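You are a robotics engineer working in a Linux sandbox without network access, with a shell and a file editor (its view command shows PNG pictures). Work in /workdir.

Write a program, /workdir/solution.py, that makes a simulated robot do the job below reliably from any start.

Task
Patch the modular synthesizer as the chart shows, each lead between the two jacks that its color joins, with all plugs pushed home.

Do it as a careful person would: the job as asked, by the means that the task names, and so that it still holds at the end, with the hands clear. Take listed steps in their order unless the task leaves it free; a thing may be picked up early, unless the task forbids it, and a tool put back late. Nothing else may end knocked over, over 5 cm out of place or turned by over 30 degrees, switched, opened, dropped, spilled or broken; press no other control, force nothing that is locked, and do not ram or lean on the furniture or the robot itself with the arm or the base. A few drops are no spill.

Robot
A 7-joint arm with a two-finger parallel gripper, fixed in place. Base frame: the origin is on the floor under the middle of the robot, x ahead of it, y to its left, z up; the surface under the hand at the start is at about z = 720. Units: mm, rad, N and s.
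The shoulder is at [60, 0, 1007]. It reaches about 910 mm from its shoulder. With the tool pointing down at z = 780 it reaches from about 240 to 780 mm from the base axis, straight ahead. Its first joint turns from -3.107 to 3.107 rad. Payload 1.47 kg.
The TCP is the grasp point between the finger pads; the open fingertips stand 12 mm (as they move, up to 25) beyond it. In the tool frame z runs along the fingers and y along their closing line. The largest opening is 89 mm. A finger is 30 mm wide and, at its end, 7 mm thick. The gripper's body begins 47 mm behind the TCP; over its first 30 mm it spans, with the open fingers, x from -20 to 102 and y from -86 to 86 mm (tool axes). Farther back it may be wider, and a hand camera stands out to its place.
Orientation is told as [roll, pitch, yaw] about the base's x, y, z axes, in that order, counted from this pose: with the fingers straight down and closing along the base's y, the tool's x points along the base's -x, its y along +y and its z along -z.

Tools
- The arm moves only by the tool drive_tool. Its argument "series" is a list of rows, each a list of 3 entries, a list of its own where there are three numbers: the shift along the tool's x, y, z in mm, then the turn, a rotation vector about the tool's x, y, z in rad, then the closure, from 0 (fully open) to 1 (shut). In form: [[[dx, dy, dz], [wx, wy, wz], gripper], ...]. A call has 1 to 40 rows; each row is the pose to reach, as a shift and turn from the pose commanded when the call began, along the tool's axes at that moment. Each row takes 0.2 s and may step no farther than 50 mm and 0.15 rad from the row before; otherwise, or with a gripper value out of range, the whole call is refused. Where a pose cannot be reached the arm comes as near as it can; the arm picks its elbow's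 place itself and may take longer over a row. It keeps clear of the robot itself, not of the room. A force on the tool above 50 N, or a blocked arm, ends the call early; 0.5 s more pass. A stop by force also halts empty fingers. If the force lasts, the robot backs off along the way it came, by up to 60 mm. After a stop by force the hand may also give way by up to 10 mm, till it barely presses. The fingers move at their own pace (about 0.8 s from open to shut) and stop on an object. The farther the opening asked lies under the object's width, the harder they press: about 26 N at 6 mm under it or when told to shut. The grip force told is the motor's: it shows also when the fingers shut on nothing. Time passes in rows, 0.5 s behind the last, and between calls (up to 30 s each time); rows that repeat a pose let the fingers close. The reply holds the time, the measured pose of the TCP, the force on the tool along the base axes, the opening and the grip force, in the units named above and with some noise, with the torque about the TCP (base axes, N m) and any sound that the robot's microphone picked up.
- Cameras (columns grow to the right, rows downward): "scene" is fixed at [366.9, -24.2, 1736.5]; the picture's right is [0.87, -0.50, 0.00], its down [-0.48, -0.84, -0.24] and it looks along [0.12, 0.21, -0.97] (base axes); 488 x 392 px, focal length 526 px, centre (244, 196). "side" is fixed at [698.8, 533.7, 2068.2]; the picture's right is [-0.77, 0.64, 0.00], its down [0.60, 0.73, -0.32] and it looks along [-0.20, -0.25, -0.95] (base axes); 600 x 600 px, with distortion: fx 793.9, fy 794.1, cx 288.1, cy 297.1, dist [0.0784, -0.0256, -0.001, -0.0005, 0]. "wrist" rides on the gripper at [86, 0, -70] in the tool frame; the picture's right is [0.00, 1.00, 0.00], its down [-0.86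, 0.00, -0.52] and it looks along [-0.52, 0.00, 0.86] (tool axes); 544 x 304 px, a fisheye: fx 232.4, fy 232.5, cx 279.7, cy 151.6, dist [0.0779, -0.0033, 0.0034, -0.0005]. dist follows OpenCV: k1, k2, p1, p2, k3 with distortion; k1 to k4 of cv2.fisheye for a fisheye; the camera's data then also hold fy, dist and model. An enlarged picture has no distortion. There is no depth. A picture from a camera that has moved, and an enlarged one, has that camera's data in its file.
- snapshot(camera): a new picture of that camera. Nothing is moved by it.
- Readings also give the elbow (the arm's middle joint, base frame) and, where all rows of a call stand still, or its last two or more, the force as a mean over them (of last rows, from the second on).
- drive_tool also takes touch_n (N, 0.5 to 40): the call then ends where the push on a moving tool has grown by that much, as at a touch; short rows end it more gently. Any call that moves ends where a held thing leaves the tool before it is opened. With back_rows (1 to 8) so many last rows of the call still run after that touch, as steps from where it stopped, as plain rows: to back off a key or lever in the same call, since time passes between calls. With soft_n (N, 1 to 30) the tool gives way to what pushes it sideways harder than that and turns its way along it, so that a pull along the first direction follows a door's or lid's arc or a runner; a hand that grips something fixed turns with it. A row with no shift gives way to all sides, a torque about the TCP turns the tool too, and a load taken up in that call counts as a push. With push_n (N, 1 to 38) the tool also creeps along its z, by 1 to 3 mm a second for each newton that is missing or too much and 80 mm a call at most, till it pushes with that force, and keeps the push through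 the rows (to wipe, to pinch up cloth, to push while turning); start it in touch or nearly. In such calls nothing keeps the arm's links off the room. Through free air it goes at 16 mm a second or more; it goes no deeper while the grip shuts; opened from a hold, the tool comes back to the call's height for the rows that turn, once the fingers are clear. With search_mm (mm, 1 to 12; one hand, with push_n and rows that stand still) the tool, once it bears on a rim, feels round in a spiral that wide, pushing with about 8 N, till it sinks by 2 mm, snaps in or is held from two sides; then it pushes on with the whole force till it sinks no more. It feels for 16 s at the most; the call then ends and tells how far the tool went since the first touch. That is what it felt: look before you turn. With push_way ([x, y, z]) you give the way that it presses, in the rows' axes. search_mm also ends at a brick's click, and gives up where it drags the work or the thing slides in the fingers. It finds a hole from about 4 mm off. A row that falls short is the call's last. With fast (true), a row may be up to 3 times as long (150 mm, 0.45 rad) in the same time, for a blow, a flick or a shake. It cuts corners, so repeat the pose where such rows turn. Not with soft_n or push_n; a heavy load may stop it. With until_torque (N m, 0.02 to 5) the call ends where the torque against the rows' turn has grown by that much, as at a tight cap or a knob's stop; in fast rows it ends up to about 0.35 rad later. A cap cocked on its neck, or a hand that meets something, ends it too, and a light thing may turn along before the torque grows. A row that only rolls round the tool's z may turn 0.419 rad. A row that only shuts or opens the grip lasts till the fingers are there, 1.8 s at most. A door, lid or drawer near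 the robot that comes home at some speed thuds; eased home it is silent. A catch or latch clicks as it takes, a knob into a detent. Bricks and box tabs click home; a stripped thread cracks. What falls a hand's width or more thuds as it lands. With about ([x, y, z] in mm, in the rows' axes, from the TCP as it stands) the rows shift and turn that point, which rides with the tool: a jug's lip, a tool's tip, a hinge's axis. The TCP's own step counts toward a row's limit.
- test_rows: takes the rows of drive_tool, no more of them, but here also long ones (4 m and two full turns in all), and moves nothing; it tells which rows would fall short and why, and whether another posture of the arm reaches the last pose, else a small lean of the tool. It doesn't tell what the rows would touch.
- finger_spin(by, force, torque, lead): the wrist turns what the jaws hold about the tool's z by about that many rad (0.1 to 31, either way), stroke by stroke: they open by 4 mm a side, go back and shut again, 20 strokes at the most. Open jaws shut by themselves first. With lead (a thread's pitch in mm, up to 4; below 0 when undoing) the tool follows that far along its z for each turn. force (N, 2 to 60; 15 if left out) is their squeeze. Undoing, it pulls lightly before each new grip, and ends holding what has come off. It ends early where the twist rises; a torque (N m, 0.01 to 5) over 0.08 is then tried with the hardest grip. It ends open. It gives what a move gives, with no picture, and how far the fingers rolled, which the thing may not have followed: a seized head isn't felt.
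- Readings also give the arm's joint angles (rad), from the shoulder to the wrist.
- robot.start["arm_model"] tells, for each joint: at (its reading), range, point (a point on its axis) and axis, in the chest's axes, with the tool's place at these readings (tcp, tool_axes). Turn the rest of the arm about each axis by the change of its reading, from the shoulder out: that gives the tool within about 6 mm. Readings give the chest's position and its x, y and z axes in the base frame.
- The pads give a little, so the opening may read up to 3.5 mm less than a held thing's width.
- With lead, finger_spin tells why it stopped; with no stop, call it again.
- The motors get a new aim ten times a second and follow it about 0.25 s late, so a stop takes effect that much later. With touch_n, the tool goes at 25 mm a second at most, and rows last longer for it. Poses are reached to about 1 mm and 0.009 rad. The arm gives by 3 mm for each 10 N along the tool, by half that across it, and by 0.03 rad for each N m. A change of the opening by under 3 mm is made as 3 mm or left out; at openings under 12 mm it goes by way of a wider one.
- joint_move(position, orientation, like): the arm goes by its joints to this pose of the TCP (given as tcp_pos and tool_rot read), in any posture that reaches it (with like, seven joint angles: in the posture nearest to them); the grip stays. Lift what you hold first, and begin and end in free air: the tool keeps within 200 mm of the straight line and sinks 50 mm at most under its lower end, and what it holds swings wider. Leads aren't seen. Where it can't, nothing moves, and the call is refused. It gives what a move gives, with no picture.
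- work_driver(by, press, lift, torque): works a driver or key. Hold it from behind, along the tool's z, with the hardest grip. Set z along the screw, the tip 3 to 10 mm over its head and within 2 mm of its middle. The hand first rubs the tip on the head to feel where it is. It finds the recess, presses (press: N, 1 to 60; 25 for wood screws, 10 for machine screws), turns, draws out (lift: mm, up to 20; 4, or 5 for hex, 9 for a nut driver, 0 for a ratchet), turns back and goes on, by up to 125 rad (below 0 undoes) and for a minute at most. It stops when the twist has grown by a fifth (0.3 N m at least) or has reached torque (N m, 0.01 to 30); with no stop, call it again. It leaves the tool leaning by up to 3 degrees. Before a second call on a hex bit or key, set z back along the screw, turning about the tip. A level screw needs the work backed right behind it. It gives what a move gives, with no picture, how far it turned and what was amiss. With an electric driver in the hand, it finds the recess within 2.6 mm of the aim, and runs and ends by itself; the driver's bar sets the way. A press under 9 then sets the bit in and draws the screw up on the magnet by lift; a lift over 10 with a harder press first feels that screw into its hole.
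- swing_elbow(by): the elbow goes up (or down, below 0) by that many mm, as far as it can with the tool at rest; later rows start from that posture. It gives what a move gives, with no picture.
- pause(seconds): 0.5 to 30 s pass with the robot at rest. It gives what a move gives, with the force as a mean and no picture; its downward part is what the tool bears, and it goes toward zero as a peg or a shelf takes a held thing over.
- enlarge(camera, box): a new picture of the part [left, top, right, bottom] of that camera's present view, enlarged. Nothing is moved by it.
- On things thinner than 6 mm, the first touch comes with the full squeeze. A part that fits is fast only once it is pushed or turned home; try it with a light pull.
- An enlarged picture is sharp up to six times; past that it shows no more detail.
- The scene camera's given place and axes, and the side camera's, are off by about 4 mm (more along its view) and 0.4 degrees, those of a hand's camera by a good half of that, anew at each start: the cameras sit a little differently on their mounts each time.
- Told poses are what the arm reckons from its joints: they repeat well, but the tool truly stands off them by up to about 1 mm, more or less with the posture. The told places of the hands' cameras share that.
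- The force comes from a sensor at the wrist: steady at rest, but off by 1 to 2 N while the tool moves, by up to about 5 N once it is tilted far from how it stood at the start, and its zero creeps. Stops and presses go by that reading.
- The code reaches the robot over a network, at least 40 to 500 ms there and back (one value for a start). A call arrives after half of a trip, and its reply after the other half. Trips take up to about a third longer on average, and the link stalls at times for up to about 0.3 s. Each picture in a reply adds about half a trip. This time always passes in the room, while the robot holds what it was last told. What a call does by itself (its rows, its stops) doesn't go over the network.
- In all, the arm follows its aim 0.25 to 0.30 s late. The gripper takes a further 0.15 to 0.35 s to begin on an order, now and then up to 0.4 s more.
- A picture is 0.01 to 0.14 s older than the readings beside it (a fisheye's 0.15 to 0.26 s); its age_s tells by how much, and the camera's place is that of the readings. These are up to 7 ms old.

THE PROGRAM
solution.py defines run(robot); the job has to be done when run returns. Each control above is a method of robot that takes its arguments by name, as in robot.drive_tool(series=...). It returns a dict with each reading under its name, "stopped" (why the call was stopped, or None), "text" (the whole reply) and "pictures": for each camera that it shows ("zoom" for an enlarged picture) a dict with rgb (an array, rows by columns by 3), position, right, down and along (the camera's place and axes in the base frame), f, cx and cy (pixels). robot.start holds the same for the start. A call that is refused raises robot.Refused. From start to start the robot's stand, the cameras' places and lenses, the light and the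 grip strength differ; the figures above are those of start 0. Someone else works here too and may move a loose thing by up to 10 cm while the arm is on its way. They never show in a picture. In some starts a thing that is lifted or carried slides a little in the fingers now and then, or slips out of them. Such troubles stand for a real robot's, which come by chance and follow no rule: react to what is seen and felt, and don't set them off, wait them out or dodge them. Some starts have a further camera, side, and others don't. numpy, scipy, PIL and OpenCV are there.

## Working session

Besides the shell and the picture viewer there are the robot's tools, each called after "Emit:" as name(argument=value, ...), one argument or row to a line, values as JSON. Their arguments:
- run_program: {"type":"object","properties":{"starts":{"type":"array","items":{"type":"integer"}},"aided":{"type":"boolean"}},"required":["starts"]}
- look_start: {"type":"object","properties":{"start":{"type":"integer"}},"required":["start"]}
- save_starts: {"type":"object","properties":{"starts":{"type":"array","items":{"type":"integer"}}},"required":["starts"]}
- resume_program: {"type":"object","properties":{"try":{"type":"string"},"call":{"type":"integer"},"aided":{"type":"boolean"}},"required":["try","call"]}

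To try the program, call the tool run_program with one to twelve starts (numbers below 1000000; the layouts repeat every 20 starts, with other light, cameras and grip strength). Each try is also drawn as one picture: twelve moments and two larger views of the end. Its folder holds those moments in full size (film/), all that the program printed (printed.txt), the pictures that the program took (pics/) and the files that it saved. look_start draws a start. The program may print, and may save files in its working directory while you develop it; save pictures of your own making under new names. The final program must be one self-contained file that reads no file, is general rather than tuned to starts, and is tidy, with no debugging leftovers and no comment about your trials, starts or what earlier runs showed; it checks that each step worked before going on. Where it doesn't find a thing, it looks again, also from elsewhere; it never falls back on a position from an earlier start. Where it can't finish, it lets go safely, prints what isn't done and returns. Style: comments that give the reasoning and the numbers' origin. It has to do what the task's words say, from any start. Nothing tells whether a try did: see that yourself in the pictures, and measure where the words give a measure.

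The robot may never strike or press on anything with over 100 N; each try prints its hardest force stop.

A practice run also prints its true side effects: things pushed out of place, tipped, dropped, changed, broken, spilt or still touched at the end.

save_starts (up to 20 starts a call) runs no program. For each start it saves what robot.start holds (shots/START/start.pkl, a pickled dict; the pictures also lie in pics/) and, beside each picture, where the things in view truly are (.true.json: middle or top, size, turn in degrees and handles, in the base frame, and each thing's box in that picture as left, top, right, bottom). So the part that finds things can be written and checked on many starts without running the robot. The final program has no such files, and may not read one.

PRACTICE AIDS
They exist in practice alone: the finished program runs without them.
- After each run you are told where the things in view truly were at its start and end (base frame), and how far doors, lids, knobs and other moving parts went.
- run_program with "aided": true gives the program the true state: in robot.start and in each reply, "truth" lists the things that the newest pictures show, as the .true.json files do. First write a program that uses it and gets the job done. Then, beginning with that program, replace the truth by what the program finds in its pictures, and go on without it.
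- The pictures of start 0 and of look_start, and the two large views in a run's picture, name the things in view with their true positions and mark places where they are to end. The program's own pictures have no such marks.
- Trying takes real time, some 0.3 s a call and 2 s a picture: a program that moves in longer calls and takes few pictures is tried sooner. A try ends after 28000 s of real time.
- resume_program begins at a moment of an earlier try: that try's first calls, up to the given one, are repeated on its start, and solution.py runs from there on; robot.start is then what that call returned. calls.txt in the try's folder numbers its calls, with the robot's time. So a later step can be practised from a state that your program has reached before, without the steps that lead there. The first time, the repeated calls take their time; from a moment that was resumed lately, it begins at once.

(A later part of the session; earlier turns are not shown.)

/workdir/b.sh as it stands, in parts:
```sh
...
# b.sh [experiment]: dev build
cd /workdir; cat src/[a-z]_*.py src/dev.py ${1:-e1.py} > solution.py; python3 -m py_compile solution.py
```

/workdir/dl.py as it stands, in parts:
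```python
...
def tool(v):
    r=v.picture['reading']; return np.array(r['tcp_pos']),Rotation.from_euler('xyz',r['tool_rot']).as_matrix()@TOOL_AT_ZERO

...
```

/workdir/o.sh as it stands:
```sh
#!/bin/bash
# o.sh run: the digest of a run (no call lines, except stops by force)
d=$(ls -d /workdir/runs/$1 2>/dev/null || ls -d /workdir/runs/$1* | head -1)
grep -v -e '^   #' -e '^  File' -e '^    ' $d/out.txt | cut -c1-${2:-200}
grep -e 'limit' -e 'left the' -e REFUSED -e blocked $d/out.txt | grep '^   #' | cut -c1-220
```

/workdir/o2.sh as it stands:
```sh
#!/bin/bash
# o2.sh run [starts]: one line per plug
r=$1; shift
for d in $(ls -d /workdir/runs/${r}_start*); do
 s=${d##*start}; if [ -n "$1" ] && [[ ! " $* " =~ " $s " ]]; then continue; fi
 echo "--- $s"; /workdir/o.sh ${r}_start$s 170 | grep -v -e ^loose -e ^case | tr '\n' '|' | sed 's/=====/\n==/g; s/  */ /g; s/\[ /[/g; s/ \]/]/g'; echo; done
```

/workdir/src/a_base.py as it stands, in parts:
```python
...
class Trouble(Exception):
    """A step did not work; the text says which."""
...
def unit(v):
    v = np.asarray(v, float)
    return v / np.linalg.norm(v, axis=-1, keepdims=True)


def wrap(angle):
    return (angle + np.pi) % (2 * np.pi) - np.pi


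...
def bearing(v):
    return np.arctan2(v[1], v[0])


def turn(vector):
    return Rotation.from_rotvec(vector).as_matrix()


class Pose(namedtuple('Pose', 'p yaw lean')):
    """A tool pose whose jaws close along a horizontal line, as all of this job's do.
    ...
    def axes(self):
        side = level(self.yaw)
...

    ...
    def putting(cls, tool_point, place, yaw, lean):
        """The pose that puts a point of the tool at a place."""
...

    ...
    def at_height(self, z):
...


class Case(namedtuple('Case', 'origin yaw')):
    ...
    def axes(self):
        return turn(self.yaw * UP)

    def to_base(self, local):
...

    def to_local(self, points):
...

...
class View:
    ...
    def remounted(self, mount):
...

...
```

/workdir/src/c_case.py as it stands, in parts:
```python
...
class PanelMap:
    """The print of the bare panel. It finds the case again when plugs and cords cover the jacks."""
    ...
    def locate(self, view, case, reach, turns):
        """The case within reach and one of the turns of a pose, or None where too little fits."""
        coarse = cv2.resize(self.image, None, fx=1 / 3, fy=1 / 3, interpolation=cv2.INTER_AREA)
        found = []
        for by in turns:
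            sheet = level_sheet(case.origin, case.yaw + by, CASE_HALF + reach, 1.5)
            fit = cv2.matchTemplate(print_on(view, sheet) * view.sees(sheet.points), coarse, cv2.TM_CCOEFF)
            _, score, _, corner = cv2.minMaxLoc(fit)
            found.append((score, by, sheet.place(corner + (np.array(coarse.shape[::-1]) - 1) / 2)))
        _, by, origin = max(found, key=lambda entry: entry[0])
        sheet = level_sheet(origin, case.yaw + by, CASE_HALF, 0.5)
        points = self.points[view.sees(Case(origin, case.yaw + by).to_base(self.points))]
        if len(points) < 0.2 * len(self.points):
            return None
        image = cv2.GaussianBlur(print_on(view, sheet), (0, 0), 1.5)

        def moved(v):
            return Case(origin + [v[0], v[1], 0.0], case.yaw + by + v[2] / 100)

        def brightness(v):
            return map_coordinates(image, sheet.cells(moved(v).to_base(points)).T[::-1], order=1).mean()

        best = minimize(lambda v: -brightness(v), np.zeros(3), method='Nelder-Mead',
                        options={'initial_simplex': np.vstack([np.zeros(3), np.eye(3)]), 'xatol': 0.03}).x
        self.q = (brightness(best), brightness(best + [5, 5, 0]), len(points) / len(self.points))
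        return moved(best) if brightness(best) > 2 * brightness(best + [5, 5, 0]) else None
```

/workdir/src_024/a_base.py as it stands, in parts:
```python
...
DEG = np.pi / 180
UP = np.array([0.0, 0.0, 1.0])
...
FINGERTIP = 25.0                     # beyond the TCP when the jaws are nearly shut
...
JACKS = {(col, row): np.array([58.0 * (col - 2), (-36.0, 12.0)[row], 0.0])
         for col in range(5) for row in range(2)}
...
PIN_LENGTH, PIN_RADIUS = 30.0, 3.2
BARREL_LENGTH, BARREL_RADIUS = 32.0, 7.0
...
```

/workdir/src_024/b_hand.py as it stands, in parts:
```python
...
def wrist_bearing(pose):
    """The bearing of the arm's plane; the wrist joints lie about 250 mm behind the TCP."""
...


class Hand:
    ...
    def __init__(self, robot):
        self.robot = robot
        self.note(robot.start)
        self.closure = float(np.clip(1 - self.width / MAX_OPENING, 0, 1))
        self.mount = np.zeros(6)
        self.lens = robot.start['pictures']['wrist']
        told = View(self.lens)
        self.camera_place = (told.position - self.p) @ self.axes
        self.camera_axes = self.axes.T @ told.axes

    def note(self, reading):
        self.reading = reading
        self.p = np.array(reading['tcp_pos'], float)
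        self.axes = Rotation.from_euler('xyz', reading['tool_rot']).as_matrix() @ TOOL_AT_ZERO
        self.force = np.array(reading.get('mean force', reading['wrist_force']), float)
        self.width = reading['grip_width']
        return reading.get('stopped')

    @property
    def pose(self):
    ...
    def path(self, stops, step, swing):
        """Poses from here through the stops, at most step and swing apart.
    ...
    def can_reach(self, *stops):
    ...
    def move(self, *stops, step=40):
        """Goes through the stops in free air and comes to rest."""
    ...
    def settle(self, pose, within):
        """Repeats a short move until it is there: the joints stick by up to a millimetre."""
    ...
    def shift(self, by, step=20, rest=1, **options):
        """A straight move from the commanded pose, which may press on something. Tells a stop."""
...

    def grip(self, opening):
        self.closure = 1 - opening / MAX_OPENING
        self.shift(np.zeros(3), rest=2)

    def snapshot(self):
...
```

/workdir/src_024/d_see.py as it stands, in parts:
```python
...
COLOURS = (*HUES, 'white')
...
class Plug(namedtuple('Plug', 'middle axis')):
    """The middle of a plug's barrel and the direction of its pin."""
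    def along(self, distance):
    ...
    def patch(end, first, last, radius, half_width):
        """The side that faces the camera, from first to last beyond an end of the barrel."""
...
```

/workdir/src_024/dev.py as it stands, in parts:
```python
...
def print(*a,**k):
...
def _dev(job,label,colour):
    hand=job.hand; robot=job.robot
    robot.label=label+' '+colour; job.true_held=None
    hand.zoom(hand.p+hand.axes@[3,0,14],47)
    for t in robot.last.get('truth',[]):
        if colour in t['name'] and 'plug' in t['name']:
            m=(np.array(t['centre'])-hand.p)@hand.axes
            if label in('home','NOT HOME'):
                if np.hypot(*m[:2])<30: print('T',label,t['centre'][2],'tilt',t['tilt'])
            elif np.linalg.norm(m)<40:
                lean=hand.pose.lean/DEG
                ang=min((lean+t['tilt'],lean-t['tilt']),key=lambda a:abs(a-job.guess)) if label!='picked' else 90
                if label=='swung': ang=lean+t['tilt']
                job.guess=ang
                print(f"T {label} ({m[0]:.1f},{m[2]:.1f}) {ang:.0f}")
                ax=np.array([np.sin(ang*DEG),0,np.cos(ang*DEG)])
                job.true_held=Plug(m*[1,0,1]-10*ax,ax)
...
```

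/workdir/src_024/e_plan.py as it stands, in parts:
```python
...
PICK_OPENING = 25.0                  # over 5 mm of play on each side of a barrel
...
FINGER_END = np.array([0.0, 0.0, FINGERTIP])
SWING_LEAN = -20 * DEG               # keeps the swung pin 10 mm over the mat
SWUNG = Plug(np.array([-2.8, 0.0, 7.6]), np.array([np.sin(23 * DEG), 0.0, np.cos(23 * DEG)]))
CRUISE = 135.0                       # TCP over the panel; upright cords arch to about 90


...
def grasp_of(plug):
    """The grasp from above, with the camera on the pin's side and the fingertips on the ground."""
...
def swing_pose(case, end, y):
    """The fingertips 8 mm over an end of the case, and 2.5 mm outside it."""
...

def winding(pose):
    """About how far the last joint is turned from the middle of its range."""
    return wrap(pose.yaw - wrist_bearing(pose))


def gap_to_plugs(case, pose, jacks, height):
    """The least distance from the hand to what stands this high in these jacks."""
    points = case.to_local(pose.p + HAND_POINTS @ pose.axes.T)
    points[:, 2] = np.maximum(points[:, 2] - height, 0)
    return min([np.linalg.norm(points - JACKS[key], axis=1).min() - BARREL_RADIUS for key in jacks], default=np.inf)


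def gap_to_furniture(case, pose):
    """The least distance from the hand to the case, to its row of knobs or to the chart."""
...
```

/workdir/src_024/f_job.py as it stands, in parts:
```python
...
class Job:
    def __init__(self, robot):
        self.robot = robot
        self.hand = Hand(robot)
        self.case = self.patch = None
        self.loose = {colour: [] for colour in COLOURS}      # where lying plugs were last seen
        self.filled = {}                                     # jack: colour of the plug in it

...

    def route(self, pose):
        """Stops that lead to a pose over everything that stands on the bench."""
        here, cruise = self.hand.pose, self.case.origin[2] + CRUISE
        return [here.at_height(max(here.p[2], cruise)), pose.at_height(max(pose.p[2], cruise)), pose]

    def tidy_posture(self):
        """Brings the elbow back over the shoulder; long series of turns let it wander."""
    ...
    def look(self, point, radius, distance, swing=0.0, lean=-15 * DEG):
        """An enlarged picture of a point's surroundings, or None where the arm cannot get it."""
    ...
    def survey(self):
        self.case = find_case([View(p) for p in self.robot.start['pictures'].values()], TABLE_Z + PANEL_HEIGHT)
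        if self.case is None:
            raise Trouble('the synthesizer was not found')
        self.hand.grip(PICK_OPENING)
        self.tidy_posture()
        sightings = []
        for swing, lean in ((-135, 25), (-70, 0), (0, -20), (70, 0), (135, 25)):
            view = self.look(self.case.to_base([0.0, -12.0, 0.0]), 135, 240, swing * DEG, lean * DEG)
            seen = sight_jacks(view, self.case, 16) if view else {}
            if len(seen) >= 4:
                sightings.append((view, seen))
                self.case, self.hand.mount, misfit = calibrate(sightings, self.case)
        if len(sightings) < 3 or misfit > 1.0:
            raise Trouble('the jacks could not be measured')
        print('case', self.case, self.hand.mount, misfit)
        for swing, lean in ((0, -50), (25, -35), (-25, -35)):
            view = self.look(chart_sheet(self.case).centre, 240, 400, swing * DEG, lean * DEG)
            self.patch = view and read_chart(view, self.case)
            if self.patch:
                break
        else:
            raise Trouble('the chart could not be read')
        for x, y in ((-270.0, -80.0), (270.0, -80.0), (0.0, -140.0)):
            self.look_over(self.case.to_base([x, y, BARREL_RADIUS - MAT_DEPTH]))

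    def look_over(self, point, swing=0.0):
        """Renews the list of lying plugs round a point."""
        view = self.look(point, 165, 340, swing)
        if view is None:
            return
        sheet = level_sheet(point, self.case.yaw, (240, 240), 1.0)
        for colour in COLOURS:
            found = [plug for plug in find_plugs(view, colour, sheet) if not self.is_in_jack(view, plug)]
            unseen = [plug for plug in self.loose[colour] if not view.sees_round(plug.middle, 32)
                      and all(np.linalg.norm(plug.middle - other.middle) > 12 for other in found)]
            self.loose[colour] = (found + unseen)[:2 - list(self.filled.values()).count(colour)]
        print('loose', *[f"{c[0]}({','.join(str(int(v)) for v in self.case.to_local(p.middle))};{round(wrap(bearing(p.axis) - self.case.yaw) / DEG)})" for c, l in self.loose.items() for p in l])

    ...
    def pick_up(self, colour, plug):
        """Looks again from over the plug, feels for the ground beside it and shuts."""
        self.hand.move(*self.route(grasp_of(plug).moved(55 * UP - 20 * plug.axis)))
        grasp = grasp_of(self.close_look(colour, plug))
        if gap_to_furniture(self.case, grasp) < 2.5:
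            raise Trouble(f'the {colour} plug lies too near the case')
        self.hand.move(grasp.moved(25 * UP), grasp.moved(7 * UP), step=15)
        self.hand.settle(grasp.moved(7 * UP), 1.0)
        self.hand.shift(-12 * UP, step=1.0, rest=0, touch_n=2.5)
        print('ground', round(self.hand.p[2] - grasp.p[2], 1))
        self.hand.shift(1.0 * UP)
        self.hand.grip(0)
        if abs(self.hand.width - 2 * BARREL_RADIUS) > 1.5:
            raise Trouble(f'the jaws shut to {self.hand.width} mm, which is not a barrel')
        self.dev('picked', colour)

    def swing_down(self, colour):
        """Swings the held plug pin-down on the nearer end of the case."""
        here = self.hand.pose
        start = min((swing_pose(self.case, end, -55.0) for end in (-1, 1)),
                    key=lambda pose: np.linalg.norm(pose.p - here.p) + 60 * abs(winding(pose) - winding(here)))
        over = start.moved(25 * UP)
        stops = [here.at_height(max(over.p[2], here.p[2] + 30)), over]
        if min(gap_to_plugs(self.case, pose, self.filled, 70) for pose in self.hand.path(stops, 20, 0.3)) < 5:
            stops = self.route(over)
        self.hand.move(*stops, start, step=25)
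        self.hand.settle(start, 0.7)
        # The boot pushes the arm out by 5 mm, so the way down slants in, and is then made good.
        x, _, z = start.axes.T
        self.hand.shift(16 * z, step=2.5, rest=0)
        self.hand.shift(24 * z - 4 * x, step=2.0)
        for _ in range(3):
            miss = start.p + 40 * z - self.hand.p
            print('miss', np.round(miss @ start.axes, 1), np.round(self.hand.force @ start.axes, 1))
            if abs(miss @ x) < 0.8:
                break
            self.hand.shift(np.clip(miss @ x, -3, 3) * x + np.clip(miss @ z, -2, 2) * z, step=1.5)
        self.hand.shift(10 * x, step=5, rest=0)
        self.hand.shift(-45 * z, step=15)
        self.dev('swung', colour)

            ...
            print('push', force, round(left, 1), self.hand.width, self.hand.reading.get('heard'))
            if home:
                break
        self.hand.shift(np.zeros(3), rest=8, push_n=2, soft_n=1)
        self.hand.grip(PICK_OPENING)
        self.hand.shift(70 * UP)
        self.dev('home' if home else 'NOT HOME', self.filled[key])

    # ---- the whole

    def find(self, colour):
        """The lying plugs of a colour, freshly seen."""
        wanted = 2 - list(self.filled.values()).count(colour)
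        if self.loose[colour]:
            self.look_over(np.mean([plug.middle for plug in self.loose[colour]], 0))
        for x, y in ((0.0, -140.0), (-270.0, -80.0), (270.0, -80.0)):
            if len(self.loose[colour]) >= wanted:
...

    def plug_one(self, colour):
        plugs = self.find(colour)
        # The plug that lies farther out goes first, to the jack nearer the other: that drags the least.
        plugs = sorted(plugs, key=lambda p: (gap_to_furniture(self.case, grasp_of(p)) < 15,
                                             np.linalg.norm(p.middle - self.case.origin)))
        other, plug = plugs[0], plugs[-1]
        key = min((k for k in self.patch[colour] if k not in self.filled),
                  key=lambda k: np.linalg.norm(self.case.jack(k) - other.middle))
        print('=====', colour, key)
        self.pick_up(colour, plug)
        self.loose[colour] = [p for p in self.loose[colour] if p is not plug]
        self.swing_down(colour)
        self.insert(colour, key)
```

```bash
cd /workdir && python3 - <<'E'
s=open('src/c_case.py').read()
s=s.replace('''        self.q = (brightness(best), brightness(best + [5, 5, 0]), len(points) / len(self.points))
        return moved(best) if brightness(best) > 2 * brightness(best + [5, 5, 0]) else None
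''','''        # A true fit is about twice as bright as one that is a letter's width off.
        return moved(best) if brightness(best) > 1.55 * brightness(best + [5, 5, 0]) else None
''')
open('src/c_case.py','w').write(s)

s=open('src/b_hand.py').read()
s=s.replace('''        self.robot = robot
        self.note(robot.start)''','''        self.robot = robot
        self.heard = ''
        self.note(robot.start)''')
s=s.replace('''        self.width = reading['grip_width']
''','''        self.width = reading['grip_width']
        self.heard += str(reading.get('heard') or '')
''')
s=s.replace('''    def grip(self, opening):''','''    def press(self, force, seconds, **options):
        """Presses straight down and gives way sideways: a side load binds a pin in its jack."""
        return self.shift(np.zeros(3), rest=round(seconds / 0.2), push_n=force, soft_n=1,
                          push_way=(-UP @ self.axes).tolist(), **options)

    def grip(self, opening):''')
open('src/b_hand.py','w').write(s)

s=open('src/e_plan.py').read()
s=s.replace('''SWUNG = Plug(np.array([-2.8, 0.0, 7.6]), np.array([np.sin(23 * DEG), 0.0, np.cos(23 * DEG)]))
CRUISE = 135.0                       # TCP over the panel; upright cords arch to about 90
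''','''CRUISE = 200.0                       # TCP over the panel; a cord that stands up arches nearly as high
CARRY = 135.0                        # with a plug: lower, so that its cord drags the other plug less
''')
s=s.replace('''def winding(pose):''','''def swung_plug(angle):
    """Where a plug sits in the tool once it is swung to this angle from the tool's z."""
    axis = np.array([np.sin(angle), 0.0, np.cos(angle)])
    return Plug(np.array([0.4, 0.0, 13.5]) - 10 * axis, axis)


def winding(pose):''')
s=s.replace('''def gap_to_plugs(''','''def cord_bend(poses, anchor):
    """How far the cord is wound round the hand after these poses, from a pick at the first.

    It leaves the jaws on the side away from the camera and has to get to the anchor.
    """
    exits = [winding(pose) + wrist_bearing(pose) + np.pi for pose in poses]
    bearings = np.unwrap([bearing(anchor - pose.p) for pose in poses])
    return wrap(exits[0] - bearings[0]) + (exits[-1] - exits[0]) - (bearings[-1] - bearings[0])


def gap_to_plugs(''')
open('src/e_plan.py','w').write(s)

s=open('src/f_job.py').read()
s=s.replace('''        self.case = self.patch = None
''','''        self.case = self.panel = self.patch = None
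''')
s=s.replace('''    def route(self, pose):
        """Stops that lead to a pose over everything that stands on the bench."""
        here, cruise = self.hand.pose, self.case.origin[2] + CRUISE
''','''    def route(self, pose, height=CRUISE):
        """Stops that lead to a pose over everything that stands on the bench."""
        here, cruise = self.hand.pose, self.case.origin[2] + height
''')
s=s.replace('''        print('case', self.case, self.hand.mount, misfit)
''','''        self.panel = PanelMap([view.remounted(self.hand.mount) for view, _ in sightings], self.case)
''')
s=s.replace('''    def look_over(self, point''','''    def look_at_case(self):
        """Measures the case anew: it stands loose on the mat."""
        self.robot.label = 'overview'
        view = self.look(self.case.to_base([0.0, -10.0, 0.0]), 240, 340)
        case = view and self.panel.locate(view, self.case, 115, np.arange(-12, 13, 3) * DEG)
        if case is None:
            raise Trouble('the synthesizer is not where it stood')
        print('case moved', np.round(self.case.to_local(case.origin)[:2], 1), round((case.yaw - self.case.yaw) / DEG, 1))
        self.case = case

    def look_over(self, point''')
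i=s.index('    def swing_down'); j=s.index('    # ---- the whole')
s=s[:i]+'''    def swing_down(self, colour, anchor):
        """Swings the held plug pin-down on an end of the case. Tells how it then sits in the tool."""
        here = self.hand.pose
        start = min((swing_pose(self.case, end, -55.0) for end in (-1, 1)),
                    key=lambda pose: np.linalg.norm(pose.p - here.p) + 100 * abs(cord_bend([here, pose], anchor)))
        over = start.moved(25 * UP)
        stops = [here.at_height(max(over.p[2], here.p[2] + 30)), over]
        if min(gap_to_plugs(self.case, pose, self.filled, 70) for pose in self.hand.path(stops, 20, 0.3)) < 5:
            stops = self.route(over, CARRY)
        self.hand.move(*stops, start, step=25)
        self.hand.settle(start, 0.7)
        # The boot pushes the arm out and up, so the way down slants in, and is then made good.
        x, _, z = start.axes.T
        self.hand.shift(16 * z, step=2.5, rest=0)
        self.hand.shift(28 * z - 4 * x, step=2.0)
        for turns_left in (3, 2, 1, 0):
            miss = (start.p + 40 * z - self.hand.p) @ start.axes
            print('miss', np.round(miss, 1), np.round(self.hand.force @ start.axes, 1))
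            if turns_left == 0 or (abs(miss[0]) < 0.8 and miss[2] < 3):
                break
            self.hand.shift(np.clip(miss[0], -2, 2) * x + np.clip(miss[2] - 1.5, 0, 4) * z, step=1.5)
        self.hand.shift(10 * x, step=5, rest=0)
        self.hand.shift(-45 * z, step=15)
        self.dev('swung', colour)
        print('guess', round(21.5 + 1.25 * miss[2], 1))
        return swung_plug((21.5 + 1.25 * miss[2]) * DEG)

    # ---- putting it in

    def insertion_yaw(self, held, key, trail, anchor, fall):
        """From which side to lean in: clear of the upright plugs, with the cord not wound round the hand.

        A lead's arch falls over to the side where the cord leaves the hand, which should be fall.
        """
        jack, lean = self.case.jack(key), np.arctan2(held.axis[0], held.axis[2])

        def deep(yaw):
            return Pose.putting(held.tip, jack - 20 * UP, yaw, lean)

        def cost(yaw):
            bend = abs(cord_bend([*trail, deep(yaw)], anchor))
            wish = bend if fall is None else abs(wrap(yaw + np.pi - bearing(fall))) + 3 * max(bend - 105 * DEG, 0)
            gaps = [gap_to_plugs(self.case, deep(yaw), self.filled, height) for height in (44, 80)]
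            return wish / DEG + 1000 * (gaps[0] < 4) - min(gaps[1], 15) + 1000 * (abs(winding(deep(yaw))) > 166 * DEG)

        for yaw in sorted(self.case.yaw + np.arange(0, 360, 10) * DEG, key=cost):
            upright = Pose.putting(FINGER_END, jack + BARREL_LENGTH * UP, yaw, 0.0)
            if self.hand.can_reach(*self.route(deep(yaw)), upright):
                print('yaw', round(wrap(yaw - self.case.yaw) / DEG), 'bend', round(cord_bend([*trail, deep(yaw)], anchor) / DEG))
                return yaw
        raise Trouble(f'jack {key} is out of reach')

    def insert(self, colour, key, held, yaw, fall):
        lean = np.arctan2(held.axis[0], held.axis[2])

        def over(height):
            return Pose.putting(held.tip, self.case.jack(key) + height * UP, yaw, lean)

        def depth(label):
            tip = self.hand.p + self.hand.axes @ held.tip - self.case.jack(key)
            print(label, np.round(tip @ turn(yaw * UP), 1), round(self.hand.pose.lean / DEG, 1))
            return -tip[2]

        # The hand turns early, while the cord is drawn out, and comes down from the side of the fall.
        raised, above, _ = self.route(over(25), CARRY)
        if fall is not None:
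            above = above.moved(60 * fall + (CRUISE - CARRY) * UP)
        self.hand.move(raised, above._replace(p=(3 * raised.p + above.p) / 4), above, step=30)
        self.robot.label = 'above ' + colour
        case = self.panel.locate(self.hand.snapshot(), self.case, 12, np.arange(-2, 3, 2) * DEG)
        print('case', case and np.round(self.case.to_local(case.jack(key)) - JACKS[key], 1)[:2])
        self.case = case or self.case
        self.hand.move(over(60), over(25), step=20)
        self.dev('hover', colour)
        self.hand.move(over(5), step=10)
        self.hand.settle(over(5), 0.7)
        self.hand.shift(-19 * UP, step=1.0, rest=0, touch_n=3)
        if depth('touch') < 8:
            self.hand.press(6, 1.0)
            if depth('soft') < 5:
                self.dev('touch', colour)
                self.hand.shift(np.zeros(3), rest=2, push_n=8, search_mm=7, push_way=(-UP @ self.hand.axes).tolist())
                if depth('search') < 5:
                    raise Trouble('no entry')
        for force in (8, 12, 16):
            self.hand.press(force, 1.6)
            if depth('deep') > 17:
                break
        self.hand.press(2, 0.8)
        shoulder = self.case.jack(key) + (PIN_LENGTH + BARREL_LENGTH - depth('in')) * UP
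        self.dev('in', colour)
        self.hand.grip(PICK_OPENING)
        self.push_home(colour, key, shoulder, yaw)

    def push_home(self, colour, key, shoulder, yaw):
        """Shuts on the boot and presses on the barrel's shoulder: the pads' friction gives only 20 N."""
        for rise in (3, 8, 13):
            self.hand.move(Pose.putting(FINGER_END, shoulder + rise * UP, yaw, 0.0), step=10)
            self.hand.grip(0)
            if self.hand.width < 11:
                break
            self.hand.grip(PICK_OPENING)
        self.dev('boot', colour)
        self.hand.heard = ''
        if 5 < self.hand.width < 11:
            for force in (8, 22, 30, 38):
                self.hand.press(force, 2.0)
                left = self.hand.p[2] - FINGERTIP - BARREL_LENGTH - self.case.origin[2]
                print('push', force, round(left, 1), self.hand.width, self.hand.heard)
                if 'snap' in self.hand.heard or not -5 < left < 16:
                    break
            self.hand.press(2, 1.6)
        self.hand.grip(PICK_OPENING)
        stop = self.hand.shift(70 * UP, step=5, rest=0, touch_n=4)
        print('leave', stop, self.hand.heard)
        self.dev('home', colour)
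        if not self.hand.heard.strip().endswith('snap'):
            raise Trouble(f'the {colour} plug did not snap into jack {key}')
        self.filled[key] = colour

'''+s[j:]
i=s.index('    def plug_one')
s=s[:i]+'''    def plug_one(self, colour):
        self.tidy_posture()
        self.look_at_case()
        # The inner plug goes first, and to the farther jack if the cord allows: that leaves it untwisted.
        plugs = sorted(self.find(colour), key=lambda p: (gap_to_furniture(self.case, grasp_of(p)) < 2.5,
                                                         np.linalg.norm(p.middle - self.case.origin)))
        plug, other = plugs[0], plugs[-1]
        free = sorted((k for k in self.patch[colour] if k not in self.filled),
                      key=lambda k: np.linalg.norm(self.case.jack(k) - other.middle))
        key = free[-1] if np.linalg.norm(self.case.jack(free[-1]) - other.middle) < 350 else free[0]
        anchor, fall = other.along(-80.0), None
        if len(free) == 1:
            anchor = self.case.jack(next(k for k in self.patch[colour] if k != key))
            fall = unit(np.cross(UP, anchor - self.case.jack(key)))
            fall *= np.sign(fall @ self.case.axes[:, 1]) or 1
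        print('=====', colour, key)
        self.pick_up(colour, plug)
        self.loose[colour] = [p for p in self.loose[colour] if p is not plug]
        trail = [self.hand.pose]
        held = self.swing_down(colour, anchor)
        trail.append(self.hand.pose)
        self.insert(colour, key, held, self.insertion_yaw(held, key, trail, anchor, fall), fall)

    def order(self):
        """From the back to the front and from left to right, so that the arches fall behind the work."""
        def rank(colour):
            x, y, _ = np.mean([JACKS[key] for key in self.patch[colour]], 0)
            return -y, x

        return sorted(COLOURS, key=rank)
'''
s=s.replace("self.hand.move(*self.route(grasp_of(plug).moved(55 * UP - 20 * plug.axis)))","self.hand.move(*self.route(grasp_of(plug).moved(55 * UP - 20 * plug.axis), CARRY))")
open('src/f_job.py','w').write(s)

s=open('src/dev.py').read()
s=s.replace("if label in('home','NOT HOME'):","if label in('home','boot'):").replace("print('T',label,t['centre'][2],'tilt',t['tilt'])","print('T',label,t['centre'][2],t['tilt'])")
open('src/dev.py','w').write(s)
E
cat > e1.py <<'E'
def body(robot):
    job=Job(robot); robot.job=job
    job.survey()
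    for colour in job.order():
        for _ in range(2):
            try: job.plug_one(colour)
            except Trouble as t:
                print('TROUBLE',t)
                if job.hand.closure>0.95:
                    job.hand.shift(60*UP)
                    job.hand.move(*job.route(Pose(job.case.to_base([0,-150,30]),job.hand.pose.yaw,0),CARRY))
                job.hand.grip(PICK_OPENING)
                break
    job.tidy_posture(); job.look_at_case()
E
./b.sh && python3 -c "import solution"
```

```text
(no output)
```

Emit:
run_program(
  starts=[0,1,2,4,5,9],
  aided=true,
)

```text
start 0: the program ran to its end; ended at 494 s after 293 calls; force stops 1, the hardest at 50 N; side effects: none; picture: runs/025_start0/film.png
truly, at the start (base frame, mm): red patch lead middle [268.0, 522.0, 732.0]; red patch plug middle [154.0, 441.0, 737.0], turned -45.0 degrees; red patch plug middle [186.0, 409.0, 737.0], turned -45.0 degrees; yellow patch lead middle [734.0, 56.0, 732.0]; yellow patch plug middle [621.0, -26.0, 737.0], turned -45.0 degrees; yellow patch plug middle [653.0, -58.0, 737.0], turned -45.0 degrees; green patch lead middle [335.0, 455.0, 732.0]; green patch plug middle [222.0, 374.0, 737.0], turned -45.0 degrees; green patch plug middle [254.0, 342.0, 737.0], turned -45.0 degrees; blue patch lead middle [667.0, 123.0, 732.0]; blue patch plug middle [554.0, 41.0, 737.0], turned -45.0 degrees; blue patch plug middle [586.0, 10.0, 737.0], turned -45.0 degrees; white patch lead middle [415.0, 156.0, 732.0]; white patch plug middle [302.0, 237.0, 737.0], turned -145.0 degrees; white patch plug middle [334.0, 269.0, 737.0], turned 62.0 degrees; modular synthesizer case middle [488.0, 276.0, 759.0], turned -45.0 degrees
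truly, at the end (base frame, mm): red patch lead middle [358.0, 409.0, 777.0]; red patch plug middle [156.0, 447.0, 737.0], turned -99.0 degrees; red patch plug middle [455.0, 326.0, 806.0], turned -48.0 degrees; yellow patch lead middle [620.0, 214.0, 753.0]; yellow patch plug middle [478.0, 291.0, 787.0], turned -47.0 degrees; yellow patch plug middle [635.0, 5.0, 737.0], turned 0.0 degrees; green patch lead middle [428.0, 351.0, 816.0]; green patch plug middle [239.0, 368.0, 737.0], turned -86.0 degrees; green patch plug middle [537.0, 244.0, 806.0], turned -30.0 degrees; blue patch lead middle [575.0, 182.0, 796.0]; blue patch plug middle [465.0, 253.0, 808.0], turned -27.0 degrees; blue patch plug middle [588.0, 3.0, 737.0], turned 6.0 degrees; white patch lead middle [479.0, 174.0, 781.0]; white patch plug middle [297.0, 230.0, 737.0], turned 74.0 degrees; white patch plug middle [579.0, 203.0, 807.0], turned 159.0 degrees; modular synthesizer case middle [488.0, 276.0, 759.0], turned -45.0 degrees

start 1: the program ran to its end; ended at 425 s after 239 calls; force stops 0; side effects: none; picture: runs/025_start1/film.png
truly, at the start (base frame, mm): red patch lead middle [197.0, 663.0, 732.0]; red patch plug middle [84.0, 582.0, 737.0], turned -45.0 degrees; red patch plug middle [116.0, 550.0, 737.0], turned -45.0 degrees; yellow patch lead middle [664.0, 197.0, 732.0]; yellow patch plug middle [551.0, 115.0, 737.0], turned -45.0 degrees; yellow patch plug middle [582.0, 84.0, 737.0], turned -45.0 degrees; green patch lead middle [264.0, 596.0, 732.0]; green patch plug middle [151.0, 515.0, 737.0], turned -45.0 degrees; green patch plug middle [183.0, 483.0, 737.0], turned -45.0 degrees; blue patch lead middle [596.0, 264.0, 732.0]; blue patch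 plug middle [483.0, 183.0, 737.0], turned -45.0 degrees; blue patch plug middle [515.0, 151.0, 737.0], turned -45.0 degrees; white patch lead middle [345.0, 298.0, 732.0]; white patch plug middle [232.0, 379.0, 737.0], turned -145.0 degrees; white patch plug middle [263.0, 410.0, 737.0], turned 62.0 degrees; modular synthesizer case middle [417.0, 417.0, 759.0], turned -45.0 degrees
truly, at the end (base frame, mm): red patch lead middle [312.0, 538.0, 763.0]; red patch plug middle [111.0, 571.0, 737.0], turned -117.0 degrees; red patch plug middle [402.0, 420.0, 787.0], turned -44.0 degrees; yellow patch lead middle [664.0, 197.0, 732.0]; yellow patch plug middle [551.0, 115.0, 737.0], turned -45.0 degrees; yellow patch plug middle [582.0, 84.0, 737.0], turned -45.0 degrees; green patch lead middle [360.0, 515.0, 774.0]; green patch plug middle [160.0, 510.0, 737.0], turned -72.0 degrees; green patch plug middle [480.0, 367.0, 788.0], turned -14.0 degrees; blue patch lead middle [461.0, 325.0, 787.0]; blue patch plug middle [315.0, 311.0, 740.0], turned -42.0 degrees; blue patch plug middle [510.0, 160.0, 738.0], turned 7.0 degrees; white patch lead middle [406.0, 316.0, 780.0]; white patch plug middle [226.0, 371.0, 737.0], turned 74.0 degrees; white patch plug middle [507.0, 344.0, 807.0], turned 151.0 degrees; modular synthesizer case middle [417.0, 417.0, 759.0], turned -45.0 degrees

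start 2: the program ran to its end; ended at 518 s after 298 calls; force stops 0; side effects: none; picture: runs/025_start2/film.png
truly, at the start (base frame, mm): red patch lead middle [303.0, 699.0, 732.0]; red patch plug middle [190.0, 618.0, 737.0], turned -45.0 degrees; red patch plug middle [222.0, 586.0, 737.0], turned -45.0 degrees; yellow patch lead middle [770.0, 232.0, 732.0]; yellow patch plug middle [657.0, 151.0, 737.0], turned -45.0 degrees; yellow patch plug middle [688.0, 119.0, 737.0], turned -45.0 degrees; green patch lead middle [370.0, 632.0, 732.0]; green patch plug middle [257.0, 551.0, 737.0], turned -45.0 degrees; green patch plug middle [289.0, 519.0, 737.0], turned -45.0 degrees; blue patch lead middle [702.0, 299.0, 732.0]; blue patch plug middle [589.0, 218.0, 737.0], turned -45.0 degrees; blue patch plug middle [621.0, 186.0, 737.0], turned -45.0 degrees; white patch lead middle [451.0, 333.0, 732.0]; white patch plug middle [338.0, 414.0, 737.0], turned -145.0 degrees; white patch plug middle [370.0, 446.0, 737.0], turned 62.0 degrees; modular synthesizer case middle [523.0, 452.0, 759.0], turned -45.0 degrees
truly, at the end (base frame, mm): red patch lead middle [415.0, 578.0, 785.0]; red patch plug middle [218.0, 631.0, 737.0], turned 77.0 degrees; red patch plug middle [515.0, 489.0, 787.0], turned -36.0 degrees; yellow patch lead middle [658.0, 398.0, 746.0]; yellow patch plug middle [520.0, 473.0, 787.0], turned -47.0 degrees; yellow patch plug middle [668.0, 188.0, 737.0], turned -4.0 degrees; green patch lead middle [471.0, 557.0, 762.0]; green patch plug middle [268.0, 545.0, 737.0], turned -81.0 degrees; green patch plug middle [566.0, 411.0, 787.0], turned -24.0 degrees; blue patch lead middle [634.0, 362.0, 766.0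]; blue patch plug middle [496.0, 426.0, 788.0], turned -55.0 degrees; blue patch plug middle [621.0, 178.0, 737.0], turned 4.0 degrees; white patch lead middle [513.0, 357.0, 779.0]; white patch plug middle [332.0, 409.0, 737.0], turned 79.0 degrees; white patch plug middle [614.0, 380.0, 807.0], turned 129.0 degrees; modular synthesizer case middle [524.0, 453.0, 759.0], turned -45.0 degrees

start 4: the program ran to its end; ended at 533 s after 296 calls; force stops 0; side effects: none; picture: runs/025_start4/film.png
truly, at the start (base frame, mm): red patch lead middle [338.0, 522.0, 732.0]; red patch plug middle [225.0, 441.0, 737.0], turned -45.0 degrees; red patch plug middle [257.0, 409.0, 737.0], turned -45.0 degrees; yellow patch lead middle [805.0, 55.0, 732.0]; yellow patch plug middle [692.0, -26.0, 737.0], turned -45.0 degrees; yellow patch plug middle [724.0, -58.0, 737.0], turned -45.0 degrees; green patch lead middle [406.0, 455.0, 732.0]; green patch plug middle [292.0, 374.0, 737.0], turned -45.0 degrees; green patch plug middle [324.0, 342.0, 737.0], turned -45.0 degrees; blue patch lead middle [737.0, 122.0, 732.0]; blue patch plug middle [625.0, 41.0, 737.0], turned -45.0 degrees; blue patch plug middle [656.0, 10.0, 737.0], turned -45.0 degrees; white patch lead middle [486.0, 156.0, 732.0]; white patch plug middle [373.0, 237.0, 737.0], turned -145.0 degrees; white patch plug middle [405.0, 269.0, 737.0], turned 62.0 degrees; modular synthesizer case middle [559.0, 276.0, 759.0], turned -45.0 degrees
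truly, at the end (base frame, mm): red patch lead middle [464.0, 424.0, 752.0]; red patch plug middle [252.0, 437.0, 737.0], turned -97.0 degrees; red patch plug middle [544.0, 297.0, 787.0], turned -48.0 degrees; yellow patch lead middle [701.0, 179.0, 759.0]; yellow patch plug middle [582.0, 266.0, 787.0], turned 13.0 degrees; yellow patch plug middle [709.0, 11.0, 737.0], turned 178.0 degrees; green patch lead middle [504.0, 379.0, 764.0]; green patch plug middle [304.0, 370.0, 737.0], turned -90.0 degrees; green patch plug middle [606.0, 238.0, 787.0], turned -19.0 degrees; blue patch lead middle [675.0, 177.0, 766.0]; blue patch plug middle [536.0, 256.0, 789.0], turned -71.0 degrees; blue patch plug middle [658.0, 1.0, 737.0], turned 6.0 degrees; white patch lead middle [548.0, 177.0, 781.0]; white patch plug middle [367.0, 230.0, 737.0], turned 77.0 degrees; white patch plug middle [649.0, 203.0, 807.0], turned 148.0 degrees; modular synthesizer case middle [559.0, 276.0, 759.0], turned -45.0 degrees

start 5: the program ran to its end; ended at 572 s after 287 calls; force stops 0; side effects: ps case was pushed out of place; picture: runs/025_start5/film.png
truly, at the start (base frame, mm): red patch lead middle [303.0, 628.0, 732.0]; red patch plug middle [190.0, 547.0, 737.0], turned -45.0 degrees; red patch plug middle [222.0, 515.0, 737.0], turned -45.0 degrees; yellow patch lead middle [770.0, 161.0, 732.0]; yellow patch plug middle [657.0, 80.0, 737.0], turned -45.0 degrees; yellow patch plug middle [688.0, 48.0, 737.0], turned -45.0 degrees; green patch lead middle [370.0, 561.0, 732.0]; green patch plug middle [257.0, 480.0, 737.0], turned -45.0 degrees; green patch plug middle [289.0, 448.0, 737.0], turned -45.0 degrees; blue patch lead middle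 [702.0, 228.0, 732.0]; blue patch plug middle [589.0, 147.0, 737.0], turned -45.0 degrees; blue patch plug middle [621.0, 116.0, 737.0], turned -45.0 degrees; white patch lead middle [451.0, 262.0, 732.0]; white patch plug middle [338.0, 343.0, 737.0], turned -145.0 degrees; white patch plug middle [370.0, 375.0, 737.0], turned 62.0 degrees; modular synthesizer case middle [523.0, 382.0, 759.0], turned -45.0 degrees
truly, at the end (base frame, mm): red patch lead middle [330.0, 623.0, 778.0]; red patch plug middle [186.0, 554.0, 737.0], turned -54.0 degrees; red patch plug middle [343.0, 535.0, 810.0], turned -84.0 degrees; yellow patch lead middle [430.0, 365.0, 768.0]; yellow patch plug middle [366.0, 481.0, 790.0], turned -52.0 degrees; yellow patch plug middle [361.0, 234.0, 727.0], turned 55.0 degrees; green patch lead middle [305.0, 623.0, 738.0]; green patch plug middle [199.0, 540.0, 739.0], turned 133.0 degrees; green patch plug middle [206.0, 527.0, 741.0], turned 128.0 degrees; blue patch lead middle [504.0, 334.0, 757.0]; blue patch plug middle [355.0, 365.0, 795.0], turned -27.0 degrees; blue patch plug middle [596.0, 148.0, 737.0], turned 34.0 degrees; white patch lead middle [427.0, 256.0, 741.0]; white patch plug middle [325.0, 342.0, 737.0], turned 41.0 degrees; white patch plug middle [345.0, 371.0, 737.0], turned 42.0 degrees; modular synthesizer case middle [354.0, 475.0, 764.0], turned -66.0 degrees

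start 9: the program ran to its end; ended at 568 s after 338 calls; force stops 0; side effects: none; picture: runs/025_start9/film.png
truly, at the start (base frame, mm): red patch lead middle [232.0, 557.0, 732.0]; red patch plug middle [119.0, 476.0, 737.0], turned -45.0 degrees; red patch plug middle [151.0, 444.0, 737.0], turned -45.0 degrees; yellow patch lead middle [699.0, 91.0, 732.0]; yellow patch plug middle [586.0, 9.0, 737.0], turned -45.0 degrees; yellow patch plug middle [618.0, -22.0, 737.0], turned -45.0 degrees; green patch lead middle [300.0, 490.0, 732.0]; green patch plug middle [186.0, 409.0, 737.0], turned -45.0 degrees; green patch plug middle [218.0, 377.0, 737.0], turned -45.0 degrees; blue patch lead middle [631.0, 158.0, 732.0]; blue patch plug middle [519.0, 77.0, 737.0], turned -45.0 degrees; blue patch plug middle [550.0, 45.0, 737.0], turned -45.0 degrees; white patch lead middle [380.0, 191.0, 732.0]; white patch plug middle [267.0, 273.0, 737.0], turned -145.0 degrees; white patch plug middle [299.0, 304.0, 737.0], turned 62.0 degrees; modular synthesizer case middle [453.0, 311.0, 759.0], turned -45.0 degrees
truly, at the end (base frame, mm): red patch lead middle [344.0, 469.0, 748.0]; red patch plug middle [132.0, 474.0, 737.0], turned -98.0 degrees; red patch plug middle [427.0, 353.0, 787.0], turned -53.0 degrees; yellow patch lead middle [617.0, 235.0, 744.0]; yellow patch plug middle [494.0, 305.0, 787.0], turned -48.0 degrees; yellow patch plug middle [598.0, 33.0, 737.0], turned -1.0 degrees; green patch lead middle [392.0, 411.0, 772.0]; green patch plug middle [191.0, 404.0, 737.0], turned -88.0 degrees; green patch plug middle [502.0, 269.0, 788.0], turned -18.0 degrees; blue patch lead middle [559.0, 218.0, 766.0]; blue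 patch plug middle [420.0, 308.0, 788.0], turned -82.0 degrees; blue patch plug middle [543.0, 39.0, 737.0], turned 2.0 degrees; white patch lead middle [481.0, 194.0, 807.0]; white patch plug middle [469.0, 244.0, 806.0], turned 102.0 degrees; white patch plug middle [543.0, 238.0, 786.0], turned 172.0 degrees; modular synthesizer case middle [453.0, 311.0, 759.0], turned -45.0 degrees
```

```bash
cd /workdir && ./o2.sh 025 0 1 5 | sed 's/close \[[^|]*|ground[^|]*|T picked[^|]*|//; s/miss[^|]*|//g' | cut -c1-480; awk '/===== red/,/TROUBLE/' runs/025_start0/out.txt | grep -v ' test ' | cut -c1-190 | tail -32
```

```text
--- 0

== red (1, 1)|T swung (0.3,13.1) 25|guess 14.9|yaw -110 bend -117|T hover (0.3,13.4) 25|touch [-0.9 0.3 -1.8] 14.9|soft [-0.9 0.2 -1.9] 14.6|T touch (0.4,13.5) 25|search [-7.4 0.1 -8.3] 15.7|deep [-7.6 0.2 -8.3] 16.0|deep [-7.5 0.1 -8.3] 15.9|deep [-7.5 0.2 -8.3] 15.8|in [-7.2 0.1 -8.3] 15.4|T in (0.4,13.1) 26|T boot 810.0 6|push 8 22.9 7.6 |leave None |T home 809.0 9|TROUBLE the red plug did not snap into jack (1, 1)|
== yellow (2, 1)|T swung (1.1,13.5) 26|guess 15.4|yaw -80 bend 106|T hover (-0.1,13.5) 26|touch [-0.5 0.9 -1.8] 15.5|soft [-0.6 0.8 -1.8] 15.3|T touch (-0.2,13.7) 26|search [-8.1 -0.4 -7.6] 16.5|deep [-8.1 -0.6 -7.6] 16.5|deep [-8.2 -0.6 -7.7] 16.5|deep [-8.1 -0.6 -7.7] 16.5|in [-8.2 -0.6 -7.7] 16.4|T in (-0.2,12.9) 29|T boot 787.0 90|leave None |T home 787.0 90|TROUBLE the yellow plug did not snap into jack (2, 1)|
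== green (3, 1)|T swung (-0.0,13.3) 27|guess 16.1|yaw -130 bend -137|T hover (0.2,13.7) 26|touch [0.2 -0.5 -1.7] 16.1|soft [0.1 -0.5 -1.7] 16.1|T touch (0.2,13.8) 27|search [-6.9 -0. -7.8] 16.6|deep [-6.9 -0.1 -7.7] 16.8|deep [-6.8 -0.1 -7.7] 16.8|deep [-7. -0.1 -7.8] 17.1|in [-6.9 -0.1 -7.8] 17.2|T in (0.2,12.6) 27|T boot 809.0 8|push 8 22.1 8.0 |leave None |T home 807.0 2|TROUBLE the green plug did not snap into jack (3, 1)|
== white (4, 1)|T swung (-0.0,12.7) 24|guess 14.5|yaw 50 bend -3|T hover (0.4,12.8) 25|touch [-0.5 -0.1 -2.] 14.6|soft [-0.4 -0.1 -2.] 14.4|T touch (0.7,12.3) 24|search [-6.4 -0.6 -8.1] 14.7|deep [-6.3 -0.6 -8.1] 15.1|deep [-6.3 -0.6 -8.2] 15.3|deep [-6.3 -0.6 -8.2] 15.3|in [-6.1 -0.7 -8.1] 15.3|T in (1.1,13.1) 24|T boot 809.0 9|push 8 21.5 8.0 |leave None |T home 807.0 1|TROUBLE the white plug did not snap into jack (4, 1)|
== blue (2, 0)|T swung (0.1,13.1) 29|guess 17.6|yaw -90 bend 88|T hover (-0.5,13.5) 29|touch [0.2 0.1 -1.5] 17.6|soft [-0. 0.2 -1.5] 17.4|T touch (-0.4,14.2) 28|search [-7.5 -0.7 -7.4] 18.4|deep [-7.7 -0.7 -7.4] 18.6|deep [-7.6 -0.6 -7.4] 18.5|deep [-7.5 -0.7 -7.4] 18.4|in [-7.2 -0.8 -7.5] 17.7|T in (-0.1,13.1) 31|T boot 809.0 8|push 8 21.8 8.4 |leave None |T home 808.0 6|TROUBLE the blue plug did not snap into jack (2, 0)| #81 shift n=9 {'push_n': 2, 'soft_n': 1, 'push_way':
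--- 1

== red (1, 1)|T swung (-0.2,13.8) 25|guess 15.9|yaw -100 bend -107|T hover (0.4,13.2) 25|touch [-0.3 -0.5 -1.2] 15.6|soft [-0.3 -0.6 -1.2] 15.6|T touch (0.5,12.8) 25|search [-5.2 -0.2 -7.6] 16.3|deep [-5.2 -0.2 -7.6] 16.5|deep [-5.3 -0.2 -7.6] 16.6|deep [-5.3 -0.2 -7.6] 16.6|in [-5. -0.2 -7.7] 16.2|T in (0.5,13.4) 25|T boot 788.0 83|leave None |T home 788.0 83|TROUBLE the red plug did not snap into jack (1, 1)|TROUBLE no loose yellow plug is in sight|
== green (3, 1)|T swung (-0.2,13.8) 26|guess 15.2|yaw -110 bend -117|T hover (0.2,13.9) 28|touch [-0.1 -0.6 -1.] 15.3|soft [-0.2 -0.7 -1.1] 15.2|T touch (-0.4,14.2) 29|search [-7.7 0.2 -6.4] 15.5|deep [-7.7 0.1 -6.4] 15.5|deep [-7.7 0.1 -6.4] 15.5|deep [-7.7 0.1 -6.4] 15.5|in [-7.7 0.1 -6.4] 15.5|T in (0.1,13.8) 30|T boot 788.0 83|leave None |T home 788.0 83|TROUBLE the green plug did not snap into jack (3, 1)|
== white (4, 1)|T swung (-1.1,13.4) 24|guess 14.0|yaw 50 bend -2|T hover (-1.3,12.6) 24|touch [0.3 0.1 -1.8] 14.2|soft [0.4 0.2 -1.8] 13.9|T touch (-1.0,13.6) 24|search [-5. -1. -8.1] 14.6|deep [-4.9 -1. -8.1] 14.6|deep [-4.9 -1. -8.1] 14.7|deep [-4.9 -1. -8.1] 14.7|in [-4.9 -1. -8.] 14.9|T in (-1.8,12.6) 25|T boot 809.0 10|push 8 22.6 8.1 |leave None |T home 807.0 1|TROUBLE the white plug did not snap into jack (4, 1)|
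== blue (2, 0)|T swung (0.2,13.2) 24|guess 15.4|yaw -70 bend 108|T hover (0.2,14.4) 28|touch [0.5 0.1 -1.] 15.4|soft [0.5 0.3 -1.1] 15.1|T touch (0.8,13.9) 28|search [5. -4. -1.6] 14.9|TROUBLE no entry|
--- 5

== red (1, 1)|T swung (-0.3,13.9) 23|guess 15.1|yaw -110 bend -117|T hover (-0.4,14.3) 25|touch [-0.7 0.4 -0.6] 15.6|soft [-0.8 0.2 -0.6] 15.3|T touch (-0.4,14.2) 25|search [-6.6 -0.6 -6.8] 16.2|deep [-6.5 -0.6 -6.9] 16.4|deep [-6.6 -0.5 -6.9] 16.4|deep [-6.6 -0.6 -6.8] 16.5|in [-6.5 -0.5 -6.8] 16.6|T in (-0.4,14.0) 27|T boot 810.0 9|push 8 25.8 7.0 |leave None |T home 810.0 12|TROUBLE the red plug did not snap into jack (1, 1)|
== yellow (2, 1)|T swung (-0.7,13.7) 23|guess 15.7|yaw -80 bend 106|T hover (-2.0,13.2) 23|touch [-0.4 0.2 -1.1] 16.0|soft [-3.5 -0.3 -4.5] 16.7|T touch (-1.0,13.4) 24|search [-1.7 -0.8 -11.7] 16.3|deep [-1.7 -0.6 -12.6] 16.5|deep [-1.7 -0.6 -14.6] 17.0|deep [-1.1 -0.2 -20.4] 17.2|in [-1. -0.2 -20.5] 17.1|T in (-1.0,13.5) 18|T boot 796.0 1|push 8 9.9 8.6 |push 22 -0.1 8.6 snap|leave stopped in row 5: the force on the tool changed by as much as was asked; the commanded pose no
== yellow (0, 0)|T swung (0.4,14.2) 26|guess 15.4|yaw -70 bend 86|T hover (1.3,14.7) 28|touch [-3.1 -1.4 11.4] 15.9|soft [-3.7 -0.7 11.3] 16.1|T touch (1.1,13.7) 28|search [-4.4 -3.6 4.] 16.6|TROUBLE no entry|TROUBLE no loose green plug is in sight|
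== white (4, 1)|close [117.7 -84.5 -45.3] -161.1 -4.8|TROUBLE the white plug lies too near the case|
== blue (4, 0)|T swung (1.3,7.3) 20|guess 10.8|yaw -50 bend 93|T hover (1.7,6.3) 21|touch [0.2 0.5 1.3] 10.8|soft [0.1 0.7 1.2] 10.4|T touch (1.3,6.5) 20|search [-5.7 0.6 -5.8] 12.0|deep [-5.7 0.6 -5.9] 12.1|deep [-5.7 0.5 -5.9] 12.2|deep [-5.7 0.5 -6.] 12.3|in [-5.4 0.2 -6.] 12.1|T in (1.4,6.2) 21|T boot 795.0 93|leave None |T home 795.0 93|TROUBLE the blue plug did not snap into jack (4, 0)| #81 shift n=9 {'push_n': 2, 'soft_n': 1, 'push_way': [0.013999542671148512, -0.0059
   #67 shift n=19 {'touch_n': 3} t=96.6 p=[-58.6   9.9  47.4] F=[ 0.3  0.2 -0.3] w=13.7 q=[ 0.9  0.2 -0.2  2.3 -0.1  0.4 -2.8]  stopped in row 10: the force on the tool changed by as much as
touch [-0.9  0.3 -1.8] 14.9
   #68 shift n=6 {'push_n': 6, 'soft_n': 1, 'push_way': [0.257080551892155, 0.0019327786677493172, 0.9663880453552012]} t=98.4 p=[-58.7  10.2  47.3] F=[-0.6 -1.   4.9] w=13.7 q=[ 0.9  0.2 -0
soft [-0.9  0.2 -1.9] 14.6
   #69 enlarge pic16 _dev
T touch (0.4,13.5) 25
   #70 shift n=3 {'push_n': 8, 'search_mm': 7, 'push_way': [0.25224540863437805, 0.0048382963188160905, 0.9676511999225788]} t=107.5 p=[-56.5  15.3  40.8] F=[-0.1 -0.6  6.6] w=13.7 q=[ 0.9  
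search [-7.4  0.1 -8.3] 15.7
   #71 shift n=9 {'push_n': 8, 'soft_n': 1, 'push_way': [0.27058437614543157, -0.0038507747844775883, 0.9626885617475397]} t=109.9 p=[-56.6  15.2  40.8] F=[-0.4 -0.5  7.1] w=13.7 q=[ 0.9  0.
deep [-7.6  0.2 -8.3] 16.0
   #72 shift n=9 {'push_n': 12, 'soft_n': 1, 'push_way': [0.27635564856411365, -0.0028831619901847766, 0.9610511135645419]} t=112.3 p=[-56.6  15.2  40.8] F=[-0.2 -0.4 11. ] w=13.7 q=[ 0.9  0
deep [-7.5  0.1 -8.3] 15.9
   #73 shift n=9 {'push_n': 16, 'soft_n': 1, 'push_way': [0.27443298625778634, -0.004808011102207917, 0.9615942070763919]} t=114.7 p=[-56.5  15.3  40.8] F=[ 0.4 -0.5 15. ] w=13.7 q=[ 0.9  0.
deep [-7.5  0.2 -8.3] 15.8
   #74 shift n=5 {'push_n': 2, 'soft_n': 1, 'push_way': [0.27250922621987966, -0.0028864551788846254, 0.9621488398379651]} t=116.3 p=[-56.4  15.3  40.8] F=[3.4 2.1 4.4] w=13.7 q=[ 0.9  0.2 -
in [-7.2  0.1 -8.3] 15.4
   #75 enlarge pic17 _dev
T in (0.4,13.1) 26
   #76 shift n=3  t=118.0 p=[-56.6  13.3  37.6] F=[0.9 0.3 0.4] w=25.1 q=[ 0.9  0.2 -0.2  2.3 -0.1  0.3 -2.8]  
   #77 move n=6  t=119.8 p=[-58.3  11.4  80.4] F=[-0.1 -0.5 -4.5] w=25.1 q=[ 0.8  0.3 -0.1  2.   0.   0.9 -2.9]  
   #78 shift n=3  t=121.6 p=[-58.1  12.2  81.8] F=[ 0.5  0.4 -2. ] w=7.6 q=[ 0.8  0.3 -0.1  2.   0.   0.9 -2.9]  
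   #79 enlarge pic18 _dev
T boot 810.0 6
   #80 shift n=11 {'push_n': 8, 'soft_n': 1, 'push_way': [0.0019999986666669333, 0.004999969166737707, 0.9999855000517079]} t=124.5 p=[-57.8  12.2  79.9] F=[-0.7 -0.6  7. ] w=7.6 q=[ 0.8  0.
push 8 22.9 7.6 
   #81 shift n=9 {'push_n': 2, 'soft_n': 1, 'push_way': [0.004999979166692708, 0.001999973666735683, 0.9999855000517083]} t=125.6 p=[-58.6  10.   79.1] F=[0.  0.2 6.6] w=7.2 q=[ 0.8  0.3 -0.
   #82 shift n=3  t=127.2 p=[-58.8  11.   79.6] F=[ 0.1 -0.4 -2.2] w=25.1 q=[ 0.8  0.3 -0.1  2.   0.   0.8 -2.9]  
   #83 shift n=14 {'touch_n': 4} t=130.6 p=[-58.6  10.  149.8] F=[ 0.7  0.  -0.9] w=25.1 q=[ 0.8  0.2 -0.1  1.9  0.   1.  -2.9]  
leave None 
   #84 enlarge pic19 _dev
T home 809.0 9
TROUBLE the red plug did not snap into jack (1, 1)
```

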